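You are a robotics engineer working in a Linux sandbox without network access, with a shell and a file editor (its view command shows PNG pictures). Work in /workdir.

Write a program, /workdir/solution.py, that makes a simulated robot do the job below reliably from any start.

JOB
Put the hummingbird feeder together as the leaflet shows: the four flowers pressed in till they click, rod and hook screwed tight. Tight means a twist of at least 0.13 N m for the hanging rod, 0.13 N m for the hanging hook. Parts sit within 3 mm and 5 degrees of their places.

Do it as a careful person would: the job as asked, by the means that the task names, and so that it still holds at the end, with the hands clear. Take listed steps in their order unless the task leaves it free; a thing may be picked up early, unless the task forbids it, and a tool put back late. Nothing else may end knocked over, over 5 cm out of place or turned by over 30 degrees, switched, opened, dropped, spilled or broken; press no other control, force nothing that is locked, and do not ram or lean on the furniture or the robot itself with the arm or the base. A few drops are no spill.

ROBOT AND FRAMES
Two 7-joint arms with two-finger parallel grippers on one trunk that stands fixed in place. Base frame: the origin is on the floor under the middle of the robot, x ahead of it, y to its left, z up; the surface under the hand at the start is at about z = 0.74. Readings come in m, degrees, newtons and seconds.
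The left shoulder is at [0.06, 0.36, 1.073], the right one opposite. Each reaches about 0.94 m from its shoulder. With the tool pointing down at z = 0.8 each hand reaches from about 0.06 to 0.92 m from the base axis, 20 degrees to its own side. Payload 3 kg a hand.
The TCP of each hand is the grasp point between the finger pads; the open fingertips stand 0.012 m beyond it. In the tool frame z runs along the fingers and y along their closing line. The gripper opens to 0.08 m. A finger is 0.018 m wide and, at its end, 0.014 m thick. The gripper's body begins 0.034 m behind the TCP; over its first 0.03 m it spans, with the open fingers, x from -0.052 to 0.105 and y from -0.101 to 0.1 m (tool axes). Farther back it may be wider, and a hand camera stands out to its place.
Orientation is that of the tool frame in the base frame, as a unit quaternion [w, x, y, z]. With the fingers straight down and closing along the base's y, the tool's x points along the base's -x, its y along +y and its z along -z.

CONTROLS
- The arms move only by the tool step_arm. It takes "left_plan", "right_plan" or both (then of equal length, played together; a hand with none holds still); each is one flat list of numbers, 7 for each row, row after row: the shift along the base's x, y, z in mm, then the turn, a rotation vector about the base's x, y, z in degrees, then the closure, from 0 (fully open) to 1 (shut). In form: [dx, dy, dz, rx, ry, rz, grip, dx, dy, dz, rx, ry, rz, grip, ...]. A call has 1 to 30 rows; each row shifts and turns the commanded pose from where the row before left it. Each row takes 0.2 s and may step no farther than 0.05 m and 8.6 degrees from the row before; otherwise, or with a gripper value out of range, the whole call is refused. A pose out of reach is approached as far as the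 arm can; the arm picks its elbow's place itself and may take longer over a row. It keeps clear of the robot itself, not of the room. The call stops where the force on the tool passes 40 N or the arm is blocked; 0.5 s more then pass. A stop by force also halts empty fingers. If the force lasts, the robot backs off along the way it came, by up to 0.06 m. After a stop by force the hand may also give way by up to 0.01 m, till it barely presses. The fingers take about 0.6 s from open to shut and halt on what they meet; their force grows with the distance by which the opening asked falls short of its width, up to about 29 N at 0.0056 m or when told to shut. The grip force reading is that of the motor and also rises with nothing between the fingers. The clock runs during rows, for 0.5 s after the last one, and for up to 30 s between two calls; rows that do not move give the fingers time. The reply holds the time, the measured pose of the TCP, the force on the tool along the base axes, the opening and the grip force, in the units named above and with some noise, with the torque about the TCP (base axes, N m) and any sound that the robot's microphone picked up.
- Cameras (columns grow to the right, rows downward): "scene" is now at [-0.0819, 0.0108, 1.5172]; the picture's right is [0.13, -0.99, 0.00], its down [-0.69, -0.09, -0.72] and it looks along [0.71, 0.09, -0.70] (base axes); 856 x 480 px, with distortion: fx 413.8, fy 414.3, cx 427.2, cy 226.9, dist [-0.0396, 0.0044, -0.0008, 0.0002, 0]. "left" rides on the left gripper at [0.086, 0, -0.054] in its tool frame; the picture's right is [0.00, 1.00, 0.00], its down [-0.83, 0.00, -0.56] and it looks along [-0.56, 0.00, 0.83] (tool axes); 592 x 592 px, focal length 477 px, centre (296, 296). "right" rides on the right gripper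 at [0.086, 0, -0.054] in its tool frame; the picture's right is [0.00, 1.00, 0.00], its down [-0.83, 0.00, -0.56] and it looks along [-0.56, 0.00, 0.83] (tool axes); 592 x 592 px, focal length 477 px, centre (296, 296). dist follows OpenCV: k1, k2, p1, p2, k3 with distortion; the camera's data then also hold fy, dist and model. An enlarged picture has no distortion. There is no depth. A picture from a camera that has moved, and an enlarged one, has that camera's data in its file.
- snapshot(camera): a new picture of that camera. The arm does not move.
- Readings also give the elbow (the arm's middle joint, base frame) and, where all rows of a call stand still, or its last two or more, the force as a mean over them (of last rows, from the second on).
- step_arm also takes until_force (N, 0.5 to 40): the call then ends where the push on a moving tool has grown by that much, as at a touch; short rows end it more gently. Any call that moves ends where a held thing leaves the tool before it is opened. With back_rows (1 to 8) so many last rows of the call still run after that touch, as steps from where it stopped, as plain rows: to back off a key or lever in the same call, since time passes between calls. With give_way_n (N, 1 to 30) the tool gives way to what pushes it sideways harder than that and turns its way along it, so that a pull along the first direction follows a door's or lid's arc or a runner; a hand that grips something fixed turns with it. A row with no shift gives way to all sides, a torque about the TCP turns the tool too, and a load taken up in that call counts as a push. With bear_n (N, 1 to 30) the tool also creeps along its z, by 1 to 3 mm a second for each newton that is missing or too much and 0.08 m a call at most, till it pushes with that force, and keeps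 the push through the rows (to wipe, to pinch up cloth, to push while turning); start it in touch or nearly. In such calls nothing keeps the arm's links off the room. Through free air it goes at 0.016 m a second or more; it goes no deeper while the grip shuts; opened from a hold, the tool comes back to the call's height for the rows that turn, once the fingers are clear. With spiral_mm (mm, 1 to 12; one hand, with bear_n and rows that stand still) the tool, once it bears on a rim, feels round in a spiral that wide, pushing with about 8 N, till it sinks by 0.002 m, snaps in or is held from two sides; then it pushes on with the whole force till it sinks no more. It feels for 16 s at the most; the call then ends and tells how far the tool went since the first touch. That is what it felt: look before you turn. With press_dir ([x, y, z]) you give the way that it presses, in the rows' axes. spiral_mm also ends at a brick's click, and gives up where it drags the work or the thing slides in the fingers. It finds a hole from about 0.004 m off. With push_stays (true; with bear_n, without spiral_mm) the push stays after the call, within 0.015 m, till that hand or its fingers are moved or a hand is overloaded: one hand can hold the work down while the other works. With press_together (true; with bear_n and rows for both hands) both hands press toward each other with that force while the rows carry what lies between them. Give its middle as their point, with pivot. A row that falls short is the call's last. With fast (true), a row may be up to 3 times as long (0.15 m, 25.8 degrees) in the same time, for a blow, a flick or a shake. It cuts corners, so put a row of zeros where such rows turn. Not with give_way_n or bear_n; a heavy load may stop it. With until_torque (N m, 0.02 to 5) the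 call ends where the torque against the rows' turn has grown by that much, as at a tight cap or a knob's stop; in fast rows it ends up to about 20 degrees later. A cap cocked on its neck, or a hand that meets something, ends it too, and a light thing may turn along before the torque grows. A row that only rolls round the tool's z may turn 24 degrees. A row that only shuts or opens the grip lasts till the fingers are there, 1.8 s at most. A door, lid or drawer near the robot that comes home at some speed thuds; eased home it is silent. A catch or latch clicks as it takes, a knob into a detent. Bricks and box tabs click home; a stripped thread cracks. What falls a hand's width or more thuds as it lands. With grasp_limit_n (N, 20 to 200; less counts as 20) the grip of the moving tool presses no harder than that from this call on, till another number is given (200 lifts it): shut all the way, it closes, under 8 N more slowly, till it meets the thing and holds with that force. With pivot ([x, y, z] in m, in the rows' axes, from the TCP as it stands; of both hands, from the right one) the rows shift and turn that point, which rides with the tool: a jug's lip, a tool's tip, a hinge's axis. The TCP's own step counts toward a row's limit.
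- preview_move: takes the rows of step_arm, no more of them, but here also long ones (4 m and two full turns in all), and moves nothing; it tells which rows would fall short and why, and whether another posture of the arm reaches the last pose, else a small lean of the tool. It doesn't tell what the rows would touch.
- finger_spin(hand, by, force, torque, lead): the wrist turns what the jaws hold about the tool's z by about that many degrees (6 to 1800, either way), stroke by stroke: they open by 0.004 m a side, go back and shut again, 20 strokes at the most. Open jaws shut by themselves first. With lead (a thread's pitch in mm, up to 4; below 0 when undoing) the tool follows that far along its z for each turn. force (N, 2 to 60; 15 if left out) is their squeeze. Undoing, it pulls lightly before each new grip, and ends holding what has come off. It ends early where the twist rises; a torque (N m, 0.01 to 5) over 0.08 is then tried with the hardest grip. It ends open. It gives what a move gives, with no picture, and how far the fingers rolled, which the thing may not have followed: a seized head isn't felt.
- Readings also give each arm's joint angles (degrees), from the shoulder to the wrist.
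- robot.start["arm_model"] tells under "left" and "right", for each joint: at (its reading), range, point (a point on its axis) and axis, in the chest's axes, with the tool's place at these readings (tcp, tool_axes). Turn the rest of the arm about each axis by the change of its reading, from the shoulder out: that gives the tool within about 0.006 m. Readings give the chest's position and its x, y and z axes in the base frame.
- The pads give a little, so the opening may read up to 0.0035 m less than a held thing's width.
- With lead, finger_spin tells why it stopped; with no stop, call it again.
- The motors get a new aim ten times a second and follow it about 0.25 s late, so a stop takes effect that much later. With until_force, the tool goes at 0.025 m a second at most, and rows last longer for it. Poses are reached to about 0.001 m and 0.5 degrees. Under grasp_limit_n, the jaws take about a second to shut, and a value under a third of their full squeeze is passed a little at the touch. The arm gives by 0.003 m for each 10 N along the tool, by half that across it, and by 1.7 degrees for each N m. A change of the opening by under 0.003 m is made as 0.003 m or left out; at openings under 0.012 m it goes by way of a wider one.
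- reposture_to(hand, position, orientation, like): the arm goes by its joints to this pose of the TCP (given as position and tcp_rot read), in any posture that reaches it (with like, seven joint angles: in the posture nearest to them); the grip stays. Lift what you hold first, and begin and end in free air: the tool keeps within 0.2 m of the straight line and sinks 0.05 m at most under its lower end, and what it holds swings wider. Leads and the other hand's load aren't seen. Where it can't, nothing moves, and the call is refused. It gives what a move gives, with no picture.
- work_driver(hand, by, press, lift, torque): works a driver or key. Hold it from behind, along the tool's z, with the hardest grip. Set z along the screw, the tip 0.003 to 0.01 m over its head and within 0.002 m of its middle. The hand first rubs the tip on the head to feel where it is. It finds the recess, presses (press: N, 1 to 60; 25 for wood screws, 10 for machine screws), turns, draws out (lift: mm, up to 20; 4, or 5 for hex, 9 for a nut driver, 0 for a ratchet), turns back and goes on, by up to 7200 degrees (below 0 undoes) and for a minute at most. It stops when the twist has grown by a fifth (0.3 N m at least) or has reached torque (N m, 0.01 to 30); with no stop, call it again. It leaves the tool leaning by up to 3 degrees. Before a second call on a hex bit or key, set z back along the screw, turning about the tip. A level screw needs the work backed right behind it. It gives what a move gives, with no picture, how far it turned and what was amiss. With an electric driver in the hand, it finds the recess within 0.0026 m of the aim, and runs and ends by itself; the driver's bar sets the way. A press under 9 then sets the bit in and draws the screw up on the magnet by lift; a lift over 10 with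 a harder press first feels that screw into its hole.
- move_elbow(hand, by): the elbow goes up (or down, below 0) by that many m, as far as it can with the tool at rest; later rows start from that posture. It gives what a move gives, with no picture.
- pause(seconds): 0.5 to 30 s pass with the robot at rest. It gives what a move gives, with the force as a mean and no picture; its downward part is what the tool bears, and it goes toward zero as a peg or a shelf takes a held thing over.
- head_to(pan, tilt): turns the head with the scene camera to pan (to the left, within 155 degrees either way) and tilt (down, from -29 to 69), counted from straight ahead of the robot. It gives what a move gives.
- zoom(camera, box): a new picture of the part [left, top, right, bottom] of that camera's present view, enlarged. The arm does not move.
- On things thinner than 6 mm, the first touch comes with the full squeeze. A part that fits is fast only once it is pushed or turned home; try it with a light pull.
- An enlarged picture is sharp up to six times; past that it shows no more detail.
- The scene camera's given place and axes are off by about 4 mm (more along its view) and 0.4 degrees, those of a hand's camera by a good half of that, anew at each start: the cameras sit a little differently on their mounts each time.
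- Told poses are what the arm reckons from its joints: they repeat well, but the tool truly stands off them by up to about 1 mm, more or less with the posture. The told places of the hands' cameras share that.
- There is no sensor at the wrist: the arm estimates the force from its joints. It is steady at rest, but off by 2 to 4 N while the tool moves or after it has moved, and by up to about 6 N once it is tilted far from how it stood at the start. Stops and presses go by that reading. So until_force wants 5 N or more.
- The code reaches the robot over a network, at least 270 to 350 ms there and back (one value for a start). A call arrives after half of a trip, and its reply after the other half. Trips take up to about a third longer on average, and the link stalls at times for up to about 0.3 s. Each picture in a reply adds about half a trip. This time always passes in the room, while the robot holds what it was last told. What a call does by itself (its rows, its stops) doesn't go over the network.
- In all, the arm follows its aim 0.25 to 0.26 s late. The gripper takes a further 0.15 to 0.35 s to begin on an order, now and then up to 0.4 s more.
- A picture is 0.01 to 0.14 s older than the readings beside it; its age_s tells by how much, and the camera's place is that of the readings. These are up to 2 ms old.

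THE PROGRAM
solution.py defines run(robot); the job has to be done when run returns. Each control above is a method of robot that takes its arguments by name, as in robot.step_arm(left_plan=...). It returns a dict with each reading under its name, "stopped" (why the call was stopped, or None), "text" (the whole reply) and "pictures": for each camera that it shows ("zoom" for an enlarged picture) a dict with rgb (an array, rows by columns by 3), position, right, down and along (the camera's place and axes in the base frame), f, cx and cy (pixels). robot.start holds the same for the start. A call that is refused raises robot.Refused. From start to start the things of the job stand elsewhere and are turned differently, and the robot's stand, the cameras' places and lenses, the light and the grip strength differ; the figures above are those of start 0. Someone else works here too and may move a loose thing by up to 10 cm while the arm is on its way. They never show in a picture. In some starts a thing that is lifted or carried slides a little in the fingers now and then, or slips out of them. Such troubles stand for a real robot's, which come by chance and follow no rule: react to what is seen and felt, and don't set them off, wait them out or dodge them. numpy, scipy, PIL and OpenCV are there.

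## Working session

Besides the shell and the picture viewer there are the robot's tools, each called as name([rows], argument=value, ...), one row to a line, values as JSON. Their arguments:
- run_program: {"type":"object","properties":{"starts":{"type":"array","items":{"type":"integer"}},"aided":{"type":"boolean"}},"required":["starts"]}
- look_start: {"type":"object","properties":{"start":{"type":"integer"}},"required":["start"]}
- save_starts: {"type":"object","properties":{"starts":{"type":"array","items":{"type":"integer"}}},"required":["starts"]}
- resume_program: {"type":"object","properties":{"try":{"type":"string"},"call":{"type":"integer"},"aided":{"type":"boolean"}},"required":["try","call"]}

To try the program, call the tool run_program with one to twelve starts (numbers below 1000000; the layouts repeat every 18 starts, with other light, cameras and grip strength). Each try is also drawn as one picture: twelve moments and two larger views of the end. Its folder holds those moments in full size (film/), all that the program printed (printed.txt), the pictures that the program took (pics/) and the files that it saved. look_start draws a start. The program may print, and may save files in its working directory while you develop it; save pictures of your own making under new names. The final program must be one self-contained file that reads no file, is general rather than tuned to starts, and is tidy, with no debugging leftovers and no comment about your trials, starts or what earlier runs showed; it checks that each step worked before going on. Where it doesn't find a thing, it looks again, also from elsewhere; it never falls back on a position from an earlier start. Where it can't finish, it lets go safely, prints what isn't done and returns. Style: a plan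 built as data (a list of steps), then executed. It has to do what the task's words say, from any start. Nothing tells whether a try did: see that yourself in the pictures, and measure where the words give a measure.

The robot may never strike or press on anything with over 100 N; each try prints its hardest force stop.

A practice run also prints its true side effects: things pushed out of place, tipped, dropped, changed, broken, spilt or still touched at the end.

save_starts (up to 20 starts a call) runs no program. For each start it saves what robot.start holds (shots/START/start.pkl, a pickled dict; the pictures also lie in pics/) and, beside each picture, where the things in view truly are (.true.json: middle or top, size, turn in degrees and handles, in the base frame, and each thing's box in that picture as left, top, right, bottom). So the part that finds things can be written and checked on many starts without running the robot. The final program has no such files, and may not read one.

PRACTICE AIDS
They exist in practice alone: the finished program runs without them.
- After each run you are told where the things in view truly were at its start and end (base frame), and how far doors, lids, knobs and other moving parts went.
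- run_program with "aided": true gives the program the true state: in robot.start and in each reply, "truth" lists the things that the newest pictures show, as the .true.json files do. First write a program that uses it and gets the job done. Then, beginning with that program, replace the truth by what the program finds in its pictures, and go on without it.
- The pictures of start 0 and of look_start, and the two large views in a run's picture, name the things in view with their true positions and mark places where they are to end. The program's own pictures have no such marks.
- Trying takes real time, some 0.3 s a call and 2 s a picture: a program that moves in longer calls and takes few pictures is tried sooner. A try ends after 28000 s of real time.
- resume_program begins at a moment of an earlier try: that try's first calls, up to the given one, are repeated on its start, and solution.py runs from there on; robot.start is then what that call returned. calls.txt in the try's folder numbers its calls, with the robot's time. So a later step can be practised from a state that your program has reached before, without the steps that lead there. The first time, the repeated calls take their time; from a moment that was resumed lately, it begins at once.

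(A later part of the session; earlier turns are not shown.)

run_program(starts=[84,85,86,87,88,89,90,91,92,93,94,95])

```text
start 84: the program ran to its end; ended at 994 s after 540 calls; force stops 0; side effects: none; picture: runs/057_start84/film.png
truly, at the start (base frame, m): nectar dish middle [0.771, 0.203, 0.772], turned 89.0 degrees; feeder cover middle [0.632, 0.452, 0.752], turned 116.0 degrees; ant moat middle [0.855, -0.015, 0.752], turned -9.0 degrees; feeder flower middle [0.685, 0.069, 0.765], turned 63.0 degrees; feeder flower middle [0.603, -0.036, 0.751], turned -43.0 degrees; feeder flower middle [0.766, 0.072, 0.765], turned -29.0 degrees; feeder flower middle [0.68, -0.203, 0.753], turned 40.0 degrees; hanging rod middle [0.767, -0.035, 0.812], turned -90.0 degrees; hanging hook middle [0.828, -0.121, 0.753], turned -159.0 degrees; feeder parts board middle [0.735, -0.035, 0.753], turned -90.0 degrees
truly, at the end (base frame, m): feeder cover middle [0.567, 0.192, 0.78], turned 6.0 degrees; ant moat middle [0.566, 0.192, 0.898], turned 15.0 degrees; feeder flower middle [0.572, 0.141, 0.781], turned -84.0 degrees; feeder flower middle [0.561, 0.244, 0.781], turned -54.0 degrees; feeder flower middle [0.515, 0.187, 0.781], turned -145.0 degrees; feeder flower middle [0.619, 0.198, 0.781], turned 126.0 degrees; hanging rod middle [0.566, 0.193, 0.856], turned -137.0 degrees; hanging hook middle [0.566, 0.192, 0.941], turned 57.0 degrees
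Done: set the dish out
Done: put the cover on the dish
Done: press in flower 1
Done: press in flower 2
Done: press in flower 3
Done: press in flower 4
Done: make sure that every flower has clicked
Done: screw the rod on
Done: slip the ant moat onto the rod
Done: screw the hook on

start 85: the program ran to its end; ended at 971 s after 564 calls; force stops 0; side effects: none; picture: runs/057_start85/film.png
truly, at the start (base frame, m): nectar dish middle [0.745, 0.145, 0.772], turned -90.0 degrees; feeder cover middle [0.688, 0.354, 0.752], turned 7.0 degrees; ant moat middle [0.773, -0.024, 0.76], turned -92.0 degrees; feeder flower middle [0.693, 0.072, 0.751], turned -147.0 degrees; feeder flower middle [0.831, -0.215, 0.751], turned -51.0 degrees; feeder flower middle [0.64, -0.091, 0.751], turned 13.0 degrees; feeder flower middle [0.661, -0.149, 0.765], turned -106.0 degrees; hanging rod middle [0.771, -0.085, 0.812], turned -92.0 degrees; hanging hook middle [0.78, 0.036, 0.754], turned 31.0 degrees; feeder parts board middle [0.739, -0.084, 0.753], turned -92.0 degrees
truly, at the end (base frame, m): nectar dish middle [0.564, 0.194, 0.772], turned -160.0 degrees; feeder cover middle [0.565, 0.194, 0.78], turned -10.0 degrees; ant moat middle [0.564, 0.193, 0.898], turned 125.0 degrees; feeder flower middle [0.574, 0.245, 0.781], turned -26.0 degrees; feeder flower middle [0.555, 0.143, 0.781], turned -85.0 degrees; feeder flower middle [0.616, 0.184, 0.781], turned -10.0 degrees; feeder flower middle [0.514, 0.203, 0.781], turned 4.0 degrees; hanging rod middle [0.564, 0.194, 0.856], turned 104.0 degrees; hanging hook middle [0.564, 0.194, 0.941], turned -59.0 degrees
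Done: set the dish out
put the cover on the dish: the cover slipped out of the left hand
Done: put the cover on the dish
Done: press in flower 1
Done: press in flower 2
Done: press in flower 3
Done: press in flower 4
Done: make sure that every flower has clicked
Done: screw the rod on
Done: slip the ant moat onto the rod
Done: screw the hook on

start 86: the program ran to its end; ended at 1034 s after 579 calls; force stops 0; side effects: none; picture: runs/057_start86/film.png
truly, at the start (base frame, m): nectar dish middle [0.839, 0.178, 0.772], turned -96.0 degrees; feeder cover middle [0.666, 0.464, 0.752], turned -32.0 degrees; ant moat middle [0.817, 0.027, 0.76], turned -90.0 degrees; feeder flower middle [0.687, 0.075, 0.751], turned 127.0 degrees; feeder flower middle [0.805, -0.196, 0.751], turned -58.0 degrees; feeder flower middle [0.656, -0.061, 0.751], turned 152.0 degrees; feeder flower middle [0.774, -0.078, 0.759], turned -44.0 degrees; hanging rod middle [0.817, -0.035, 0.812], turned -90.0 degrees; hanging hook middle [0.721, -0.015, 0.778], turned 45.0 degrees; feeder parts board middle [0.785, -0.035, 0.753], turned -90.0 degrees
truly, at the end (base frame, m): feeder cover middle [0.614, 0.169, 0.78], turned -112.0 degrees; ant moat middle [0.615, 0.168, 0.899], turned -20.0 degrees; feeder flower middle [0.662, 0.149, 0.781], turned 113.0 degrees; feeder flower middle [0.634, 0.217, 0.781], turned -52.0 degrees; feeder flower middle [0.594, 0.121, 0.781], turned 114.0 degrees; feeder flower middle [0.566, 0.188, 0.781], turned -81.0 degrees; hanging rod middle [0.615, 0.168, 0.857], turned 36.0 degrees; hanging hook middle [0.614, 0.168, 0.941], turned -60.0 degrees
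Done: set the dish out
Done: put the cover on the dish
Done: press in flower 1
Done: press in flower 2
Done: press in flower 3
Done: press in flower 4
Done: make sure that every flower has clicked
screw the rod on: the rod slipped out of the right hand
Done: screw the rod on
Done: slip the ant moat onto the rod
Done: screw the hook on

start 87: the program ran to its end; ended at 1068 s after 611 calls; force stops 0; side effects: none; picture: runs/057_start87/film.png
truly, at the start (base frame, m): nectar dish middle [0.816, 0.179, 0.772], turned -90.0 degrees; feeder cover middle [0.674, 0.412, 0.752], turned -98.0 degrees; ant moat middle [0.767, -0.023, 0.76], turned -90.0 degrees; feeder flower middle [0.696, -0.059, 0.762], turned -65.0 degrees; feeder flower middle [0.831, -0.176, 0.751], turned 164.0 degrees; feeder flower middle [0.636, -0.146, 0.751], turned -30.0 degrees; feeder flower middle [0.717, -0.243, 0.751], turned -79.0 degrees; hanging rod middle [0.767, -0.085, 0.812], turned -90.0 degrees; hanging hook middle [0.767, -0.153, 0.778], turned -90.0 degrees; feeder parts board middle [0.735, -0.085, 0.753], turned -90.0 degrees
truly, at the end (base frame, m): feeder cover middle [0.57, 0.204, 0.78], turned 64.0 degrees; ant moat middle [0.57, 0.204, 0.898], turned -151.0 degrees; feeder flower middle [0.547, 0.157, 0.781], turned 79.0 degrees; feeder flower middle [0.617, 0.181, 0.781], turned 125.0 degrees; feeder flower middle [0.524, 0.227, 0.781], turned -56.0 degrees; feeder flower middle [0.593, 0.251, 0.781], turned 5.0 degrees; hanging rod middle [0.57, 0.204, 0.856], turned -137.0 degrees; hanging hook middle [0.57, 0.204, 0.941], turned -93.0 degrees
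Done: set the dish out
put the cover on the dish: the cover slipped out of the left hand
Done: put the cover on the dish
Done: press in flower 1
Done: press in flower 2
Done: press in flower 3
Done: press in flower 4
Done: make sure that every flower has clicked
Done: screw the rod on
Done: slip the ant moat onto the rod
screw the hook on: the hook slipped out of the right hand
Done: screw the hook on

start 88: the program ran to its end; ended at 924 s after 543 calls; force stops 0; side effects: none; picture: runs/057_start88/film.png
truly, at the start (base frame, m): nectar dish middle [0.743, 0.128, 0.772], turned -86.0 degrees; feeder cover middle [0.69, 0.356, 0.752], turned -114.0 degrees; ant moat middle [0.767, -0.023, 0.76], turned -90.0 degrees; feeder flower middle [0.667, 0.008, 0.759], turned 162.0 degrees; feeder flower middle [0.64, -0.085, 0.751], turned -59.0 degrees; feeder flower middle [0.608, -0.135, 0.751], turned 130.0 degrees; feeder flower middle [0.639, -0.208, 0.751], turned 12.0 degrees; hanging rod middle [0.767, -0.085, 0.812], turned -90.0 degrees; hanging hook middle [0.733, -0.16, 0.756], turned -9.0 degrees; feeder parts board middle [0.735, -0.085, 0.753], turned -90.0 degrees
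truly, at the end (base frame, m): feeder cover middle [0.577, 0.157, 0.78], turned -155.0 degrees; ant moat middle [0.577, 0.156, 0.898], turned -11.0 degrees; feeder flower middle [0.624, 0.179, 0.781], turned 129.0 degrees; feeder flower middle [0.53, 0.135, 0.781], turned 70.0 degrees; feeder flower middle [0.555, 0.204, 0.781], turned 99.0 degrees; feeder flower middle [0.599, 0.11, 0.781], turned 116.0 degrees; hanging rod middle [0.577, 0.157, 0.856], turned 70.0 degrees; hanging hook middle [0.577, 0.157, 0.941], turned -82.0 degrees
Done: set the dish out
Done: put the cover on the dish
Done: press in flower 1
Done: press in flower 2
Done: press in flower 3
Done: press in flower 4
Done: make sure that every flower has clicked
Done: screw the rod on
Done: slip the ant moat onto the rod
Done: screw the hook on

start 89: the program ran to its end; ended at 906 s after 544 calls; force stops 0; side effects: none; picture: runs/057_start89/film.png
truly, at the start (base frame, m): nectar dish middle [0.806, 0.071, 0.772], turned -167.0 degrees; feeder cover middle [0.674, 0.361, 0.752], turned -20.0 degrees; ant moat middle [0.767, -0.123, 0.76], turned -90.0 degrees; feeder flower middle [0.771, -0.233, 0.759], turned 132.0 degrees; feeder flower middle [0.634, -0.153, 0.751], turned 80.0 degrees; feeder flower middle [0.662, -0.266, 0.76], turned -164.0 degrees; feeder flower middle [0.721, -0.06, 0.751], turned 169.0 degrees; hanging rod middle [0.767, -0.185, 0.812], turned -90.0 degrees; hanging hook middle [0.741, -0.314, 0.748], turned 87.0 degrees; feeder parts board middle [0.735, -0.185, 0.753], turned -90.0 degrees
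truly, at the end (base frame, m): feeder cover middle [0.563, 0.081, 0.78], turned -144.0 degrees; ant moat middle [0.563, 0.08, 0.898], turned 113.0 degrees; feeder flower middle [0.605, 0.111, 0.781], turned -129.0 degrees; feeder flower middle [0.593, 0.038, 0.781], turned 31.0 degrees; feeder flower middle [0.533, 0.123, 0.781], turned -71.0 degrees; feeder flower middle [0.521, 0.05, 0.781], turned 111.0 degrees; hanging rod middle [0.563, 0.081, 0.856], turned 149.0 degrees; hanging hook middle [0.563, 0.081, 0.941], turned -50.0 degrees
Done: set the dish out
Done: put the cover on the dish
Done: press in flower 1
Done: press in flower 2
Done: press in flower 3
Done: press in flower 4
Done: make sure that every flower has clicked
Done: screw the rod on
Done: slip the ant moat onto the rod
Done: screw the hook on

start 90: the program ran to its end; ended at 1062 s after 631 calls; force stops 0; side effects: none; picture: runs/057_start90/film.png
truly, at the start (base frame, m): nectar dish middle [0.768, 0.102, 0.772], turned -135.0 degrees; feeder cover middle [0.633, 0.36, 0.752], turned -82.0 degrees; ant moat middle [0.858, -0.124, 0.752], turned -72.0 degrees; feeder flower middle [0.641, -0.103, 0.751], turned -128.0 degrees; feeder flower middle [0.718, -0.304, 0.753], turned 149.0 degrees; feeder flower middle [0.639, -0.201, 0.751], turned -6.0 degrees; feeder flower middle [0.81, -0.309, 0.751], turned 44.0 degrees; hanging rod middle [0.767, -0.135, 0.812], turned -90.0 degrees; hanging hook middle [0.727, -0.056, 0.758], turned 161.0 degrees; feeder parts board middle [0.735, -0.135, 0.753], turned -90.0 degrees
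truly, at the end (base frame, m): feeder cover middle [0.569, 0.146, 0.78], turned -73.0 degrees; ant moat middle [0.569, 0.146, 0.898], turned 174.0 degrees; feeder flower middle [0.619, 0.161, 0.781], turned -130.0 degrees; feeder flower middle [0.585, 0.096, 0.781], turned 151.0 degrees; feeder flower middle [0.554, 0.195, 0.781], turned 93.0 degrees; feeder flower middle [0.52, 0.13, 0.781], turned -12.0 degrees; hanging rod middle [0.569, 0.146, 0.856], turned -114.0 degrees; hanging hook middle [0.569, 0.146, 0.941], turned -49.0 degrees
set the dish out: the dish slipped out of the left hand
Done: set the dish out
Done: put the cover on the dish
Done: press in flower 1
Done: press in flower 2
Done: press in flower 3
press in flower 4: the flower slipped out of the right hand
Done: press in flower 4
Done: make sure that every flower has clicked
Done: screw the rod on
Done: slip the ant moat onto the rod
Done: screw the hook on

start 91: the program ran to its end; ended at 894 s after 518 calls; force stops 0; side effects: none; picture: runs/057_start91/film.png
truly, at the start (base frame, m): nectar dish middle [0.787, 0.116, 0.772], turned -88.0 degrees; feeder cover middle [0.655, 0.334, 0.752], turned -101.0 degrees; ant moat middle [0.767, -0.073, 0.76], turned -90.0 degrees; feeder flower middle [0.678, 0.029, 0.753], turned 14.0 degrees; feeder flower middle [0.638, -0.12, 0.751], turned 171.0 degrees; feeder flower middle [0.827, -0.26, 0.751], turned 171.0 degrees; feeder flower middle [0.641, -0.163, 0.751], turned -82.0 degrees; hanging rod middle [0.767, -0.135, 0.812], turned -90.0 degrees; hanging hook middle [0.671, -0.219, 0.778], turned -43.0 degrees; feeder parts board middle [0.735, -0.135, 0.753], turned -90.0 degrees
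truly, at the end (base frame, m): nectar dish middle [0.562, 0.154, 0.772], turned -141.0 degrees; feeder cover middle [0.562, 0.154, 0.78], turned -100.0 degrees; ant moat middle [0.561, 0.154, 0.898], turned 28.0 degrees; feeder flower middle [0.57, 0.206, 0.781], turned 79.0 degrees; feeder flower middle [0.613, 0.146, 0.781], turned -23.0 degrees; feeder flower middle [0.51, 0.163, 0.781], turned -114.0 degrees; feeder flower middle [0.553, 0.103, 0.781], turned 20.0 degrees; hanging rod middle [0.562, 0.154, 0.856], turned -104.0 degrees; hanging hook middle [0.562, 0.154, 0.941], turned 139.0 degrees
Done: set the dish out
Done: put the cover on the dish
Done: press in flower 1
Done: press in flower 2
Done: press in flower 3
Done: press in flower 4
Done: make sure that every flower has clicked
Done: screw the rod on
Done: slip the ant moat onto the rod
Done: screw the hook on

start 92: the program ran to its end; ended at 1006 s after 565 calls; force stops 0; side effects: none; picture: runs/057_start92/film.png
truly, at the start (base frame, m): nectar dish middle [0.807, 0.232, 0.772], turned 80.0 degrees; feeder cover middle [0.793, 0.449, 0.752], turned 78.0 degrees; ant moat middle [0.872, 0.087, 0.752], turned 145.0 degrees; feeder flower middle [0.801, -0.114, 0.751], turned 43.0 degrees; feeder flower middle [0.64, 0.077, 0.751], turned -128.0 degrees; feeder flower middle [0.638, -0.008, 0.751], turned -108.0 degrees; feeder flower middle [0.67, -0.069, 0.76], turned 83.0 degrees; hanging rod middle [0.767, 0.015, 0.812], turned -90.0 degrees; hanging hook middle [0.732, 0.025, 0.756], turned 149.0 degrees; feeder parts board middle [0.735, 0.015, 0.753], turned -90.0 degrees
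truly, at the end (base frame, m): feeder cover middle [0.568, 0.195, 0.78], turned -22.0 degrees; ant moat middle [0.569, 0.195, 0.898], turned -154.0 degrees; feeder flower middle [0.617, 0.176, 0.781], turned -172.0 degrees; feeder flower middle [0.52, 0.215, 0.781], turned -97.0 degrees; feeder flower middle [0.549, 0.147, 0.781], turned -82.0 degrees; feeder flower middle [0.588, 0.243, 0.781], turned -97.0 degrees; hanging rod middle [0.569, 0.195, 0.856], turned -141.0 degrees; hanging hook middle [0.569, 0.195, 0.941], turned -44.0 degrees
Done: set the dish out
Done: put the cover on the dish
Done: press in flower 1
Done: press in flower 2
Done: press in flower 3
Done: press in flower 4
Done: make sure that every flower has clicked
Done: screw the rod on
slip the ant moat onto the rod: the moat is not where it should be
Done: slip the ant moat onto the rod
Done: screw the hook on

start 93: the program ran to its end; ended at 1083 s after 624 calls; force stops 0; side effects: none; picture: runs/057_start93/film.png
truly, at the start (base frame, m): nectar dish middle [0.739, 0.157, 0.772], turned 0.0 degrees; feeder cover middle [0.762, 0.367, 0.752], turned 84.0 degrees; ant moat middle [0.766, -0.029, 0.76], turned -91.0 degrees; feeder flower middle [0.723, -0.085, 0.759], turned 91.0 degrees; feeder flower middle [0.636, 0.002, 0.751], turned -67.0 degrees; feeder flower middle [0.778, 0.083, 0.751], turned -108.0 degrees; feeder flower middle [0.635, -0.177, 0.751], turned -99.0 degrees; hanging rod middle [0.766, -0.091, 0.812], turned -91.0 degrees; hanging hook middle [0.763, -0.183, 0.756], turned -94.0 degrees; feeder parts board middle [0.734, -0.091, 0.753], turned -91.0 degrees
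truly, at the end (base frame, m): feeder cover middle [0.568, 0.189, 0.78], turned 3.0 degrees; ant moat middle [0.568, 0.189, 0.899], turned 64.0 degrees; feeder flower middle [0.516, 0.186, 0.781], turned -99.0 degrees; feeder flower middle [0.619, 0.192, 0.781], turned -4.0 degrees; feeder flower middle [0.57, 0.137, 0.781], turned 139.0 degrees; feeder flower middle [0.565, 0.241, 0.781], turned 2.0 degrees; hanging rod middle [0.568, 0.189, 0.857], turned -44.0 degrees; hanging hook middle [0.568, 0.189, 0.941], turned -33.0 degrees
set the dish out: the dish slipped out of the left hand
Done: set the dish out
Done: put the cover on the dish
Done: press in flower 1
Done: press in flower 2
Done: press in flower 3
Done: press in flower 4
Done: make sure that every flower has clicked
screw the rod on: the rod slipped out of the right hand
Done: screw the rod on
Done: slip the ant moat onto the rod
Done: screw the hook on

start 94: the program ran to its end; ended at 890 s after 514 calls; force stops 0; side effects: none; picture: runs/057_start94/film.png
truly, at the start (base frame, m): nectar dish middle [0.76, 0.075, 0.772], turned 5.0 degrees; feeder cover middle [0.664, 0.35, 0.752], turned -50.0 degrees; ant moat middle [0.858, -0.061, 0.752], turned -67.0 degrees; feeder flower middle [0.642, -0.017, 0.751], turned 129.0 degrees; feeder flower middle [0.727, -0.061, 0.759], turned -154.0 degrees; feeder flower middle [0.637, -0.108, 0.751], turned 112.0 degrees; feeder flower middle [0.672, -0.186, 0.759], turned -118.0 degrees; hanging rod middle [0.767, -0.135, 0.812], turned -90.0 degrees; hanging hook middle [0.776, -0.23, 0.759], turned -78.0 degrees; feeder parts board middle [0.735, -0.135, 0.753], turned -90.0 degrees
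truly, at the end (base frame, m): feeder cover middle [0.579, 0.144, 0.78], turned -88.0 degrees; ant moat middle [0.579, 0.143, 0.899], turned 40.0 degrees; feeder flower middle [0.581, 0.092, 0.781], turned 91.0 degrees; feeder flower middle [0.527, 0.142, 0.781], turned -163.0 degrees; feeder flower middle [0.631, 0.145, 0.781], turned 62.0 degrees; feeder flower middle [0.577, 0.195, 0.781], turned 167.0 degrees; hanging rod middle [0.579, 0.143, 0.857], turned -117.0 degrees; hanging hook middle [0.579, 0.143, 0.941], turned 136.0 degrees
Done: set the dish out
Done: put the cover on the dish
Done: press in flower 1
Done: press in flower 2
Done: press in flower 3
Done: press in flower 4
Done: make sure that every flower has clicked
Done: screw the rod on
Done: slip the ant moat onto the rod
Done: screw the hook on

start 95: the program ran to its end; ended at 1057 s after 611 calls; force stops 0; side effects: none; picture: runs/057_start95/film.png
truly, at the start (base frame, m): nectar dish middle [0.776, 0.177, 0.772], turned 31.0 degrees; feeder cover middle [0.616, 0.441, 0.752], turned 23.0 degrees; ant moat middle [0.848, -0.019, 0.752], turned -139.0 degrees; feeder flower middle [0.714, -0.214, 0.751], turned 79.0 degrees; feeder flower middle [0.787, -0.248, 0.751], turned 44.0 degrees; feeder flower middle [0.724, -0.158, 0.759], turned -109.0 degrees; feeder flower middle [0.64, -0.043, 0.751], turned 50.0 degrees; hanging rod middle [0.767, -0.085, 0.812], turned -90.0 degrees; hanging hook middle [0.767, -0.127, 0.756], turned -147.0 degrees; feeder parts board middle [0.735, -0.085, 0.753], turned -90.0 degrees
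truly, at the end (base frame, m): feeder cover middle [0.654, 0.143, 0.78], turned 18.0 degrees; ant moat middle [0.653, 0.143, 0.898], turned -15.0 degrees; feeder flower middle [0.67, 0.094, 0.781], turned 153.0 degrees; feeder flower middle [0.638, 0.193, 0.781], turned 63.0 degrees; feeder flower middle [0.703, 0.159, 0.781], turned 108.0 degrees; feeder flower middle [0.604, 0.127, 0.781], turned -118.0 degrees; hanging rod middle [0.654, 0.143, 0.856], turned 113.0 degrees; hanging hook middle [0.654, 0.143, 0.941], turned -34.0 degrees
Done: set the dish out
Done: put the cover on the dish
Done: press in flower 1
Done: press in flower 2
press in flower 3: the flower does not line up with the cover
Done: press in flower 3
Done: press in flower 4
Done: make sure that every flower has clicked
Done: screw the rod on
Done: slip the ant moat onto the rod
Done: screw the hook on
```

```bash
cd /workdir && md5sum solution.py dev/final_a.py && wc -l solution.py && ls runs | tail -15 && ls runs/057_start95 && grep -nE "open\(|pickle|truth|imwrite|np\.load|\.save" solution.py | head
```

```text
bce4583790b5813a64c8346de6e1fa33  solution.py
bce4583790b5813a64c8346de6e1fa33  dev/final_a.py
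1984 solution.py
055_start4
055_start9
056_start15
057_start84
057_start85
057_start86
057_start87
057_start88
057_start89
057_start90
057_start91
057_start92
057_start93
057_start94
057_start95
calls.txt
film
film.png
pics
printed.txt
solution.py
```

View /workdir/runs/057_start95/film.png

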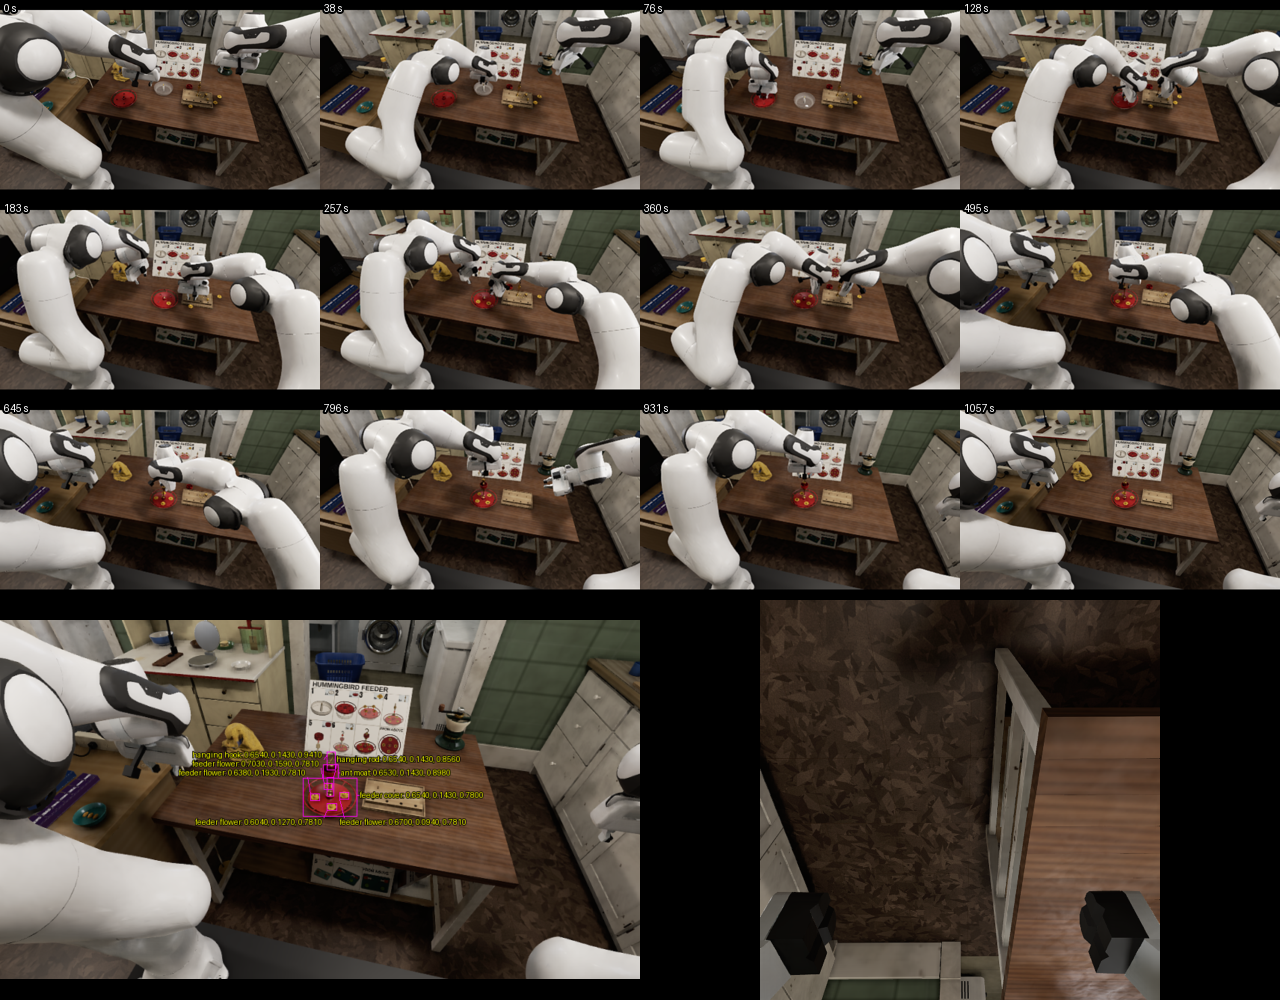

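View /workdir/runs/057_start93/film.png

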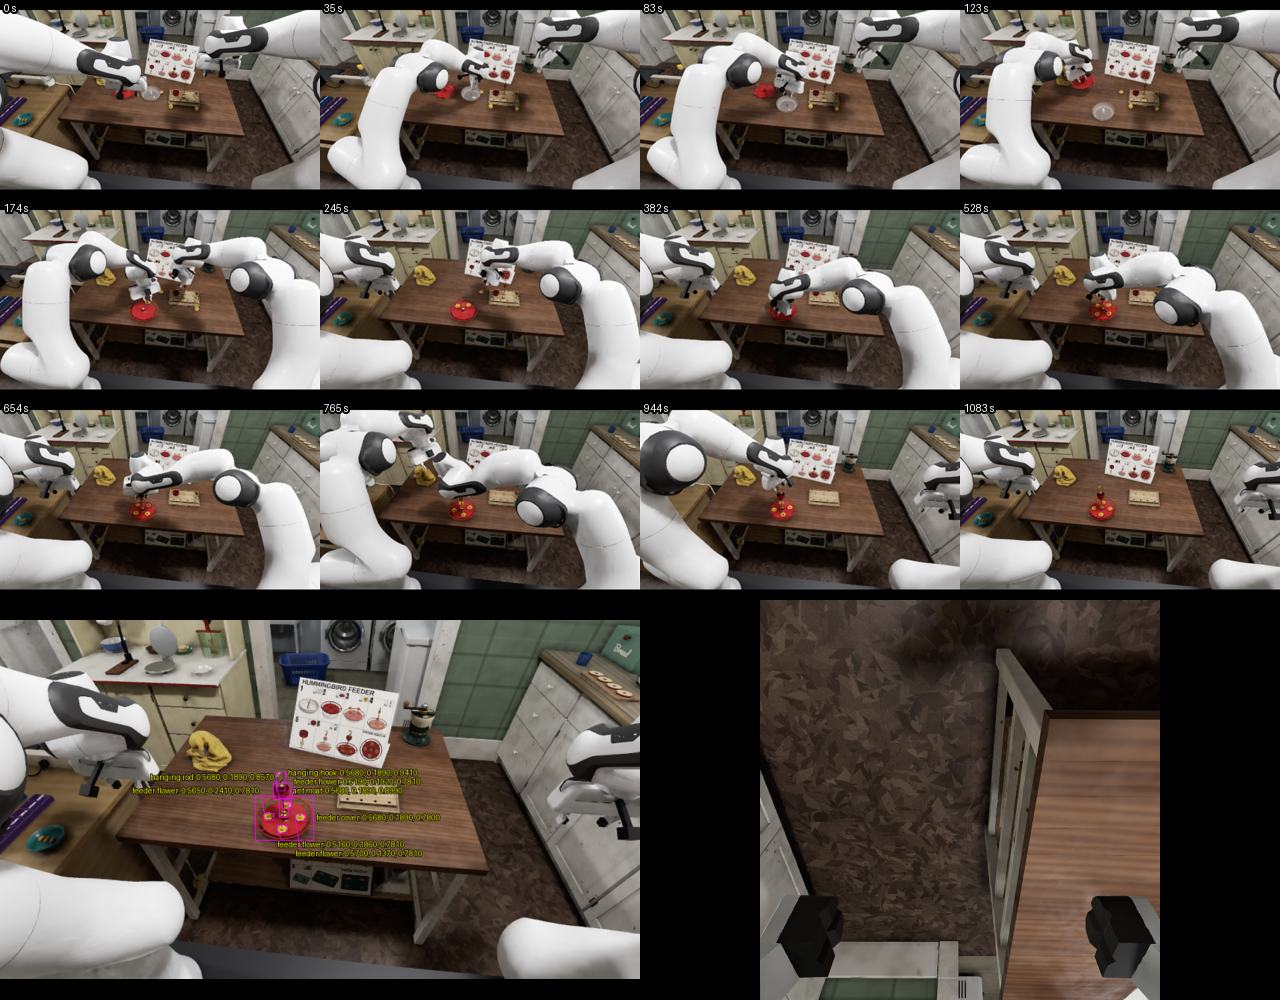

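```bash
cd /workdir && for s in 84 85 86 87 88 89 90 91 92 93 94 95; do echo "== $s $(md5sum < runs/057_start$s/solution.py | cut -c1-8)"; cat runs/057_start$s/printed.txt | cut -c1-170; done
```

```text
== 84 bce45837
Done: set the dish out
Done: put the cover on the dish
Done: press in flower 1
Done: press in flower 2
Done: press in flower 3
Done: press in flower 4
Done: make sure that every flower has clicked
Done: screw the rod on
Done: slip the ant moat onto the rod
Done: screw the hook on
== 85 bce45837
Done: set the dish out
put the cover on the dish: the cover slipped out of the left hand
Done: put the cover on the dish
Done: press in flower 1
Done: press in flower 2
Done: press in flower 3
Done: press in flower 4
Done: make sure that every flower has clicked
Done: screw the rod on
Done: slip the ant moat onto the rod
Done: screw the hook on
== 86 bce45837
Done: set the dish out
Done: put the cover on the dish
Done: press in flower 1
Done: press in flower 2
Done: press in flower 3
Done: press in flower 4
Done: make sure that every flower has clicked
screw the rod on: the rod slipped out of the right hand
Done: screw the rod on
Done: slip the ant moat onto the rod
Done: screw the hook on
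== 87 bce45837
Done: set the dish out
put the cover on the dish: the cover slipped out of the left hand
Done: put the cover on the dish
Done: press in flower 1
Done: press in flower 2
Done: press in flower 3
Done: press in flower 4
Done: make sure that every flower has clicked
Done: screw the rod on
Done: slip the ant moat onto the rod
screw the hook on: the hook slipped out of the right hand
Done: screw the hook on
== 88 bce45837
Done: set the dish out
Done: put the cover on the dish
Done: press in flower 1
Done: press in flower 2
Done: press in flower 3
Done: press in flower 4
Done: make sure that every flower has clicked
Done: screw the rod on
Done: slip the ant moat onto the rod
Done: screw the hook on
== 89 bce45837
Done: set the dish out
Done: put the cover on the dish
Done: press in flower 1
Done: press in flower 2
Done: press in flower 3
Done: press in flower 4
Done: make sure that every flower has clicked
Done: screw the rod on
Done: slip the ant moat onto the rod
Done: screw the hook on
== 90 bce45837
set the dish out: the dish slipped out of the left hand
Done: set the dish out
Done: put the cover on the dish
Done: press in flower 1
Done: press in flower 2
Done: press in flower 3
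press in flower 4: the flower slipped out of the right hand
Done: press in flower 4
Done: make sure that every flower has clicked
Done: screw the rod on
Done: slip the ant moat onto the rod
Done: screw the hook on
== 91 bce45837
Done: set the dish out
Done: put the cover on the dish
Done: press in flower 1
Done: press in flower 2
Done: press in flower 3
Done: press in flower 4
Done: make sure that every flower has clicked
Done: screw the rod on
Done: slip the ant moat onto the rod
Done: screw the hook on
== 92 bce45837
Done: set the dish out
Done: put the cover on the dish
Done: press in flower 1
Done: press in flower 2
Done: press in flower 3
Done: press in flower 4
Done: make sure that every flower has clicked
Done: screw the rod on
slip the ant moat onto the rod: the moat is not where it should be
Done: slip the ant moat onto the rod
Done: screw the hook on
== 93 bce45837
set the dish out: the dish slipped out of the left hand
Done: set the dish out
Done: put the cover on the dish
Done: press in flower 1
Done: press in flower 2
Done: press in flower 3
Done: press in flower 4
Done: make sure that every flower has clicked
screw the rod on: the rod slipped out of the right hand
Done: screw the rod on
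Done: slip the ant moat onto the rod
Done: screw the hook on
== 94 bce45837
Done: set the dish out
Done: put the cover on the dish
Done: press in flower 1
Done: press in flower 2
Done: press in flower 3
Done: press in flower 4
Done: make sure that every flower has clicked
Done: screw the rod on
Done: slip the ant moat onto the rod
Done: screw the hook on
== 95 bce45837
Done: set the dish out
Done: put the cover on the dish
Done: press in flower 1
Done: press in flower 2
press in flower 3: the flower does not line up with the cover
Done: press in flower 3
Done: press in flower 4
Done: make sure that every flower has clicked
Done: screw the rod on
Done: slip the ant moat onto the rod
Done: screw the hook on
```

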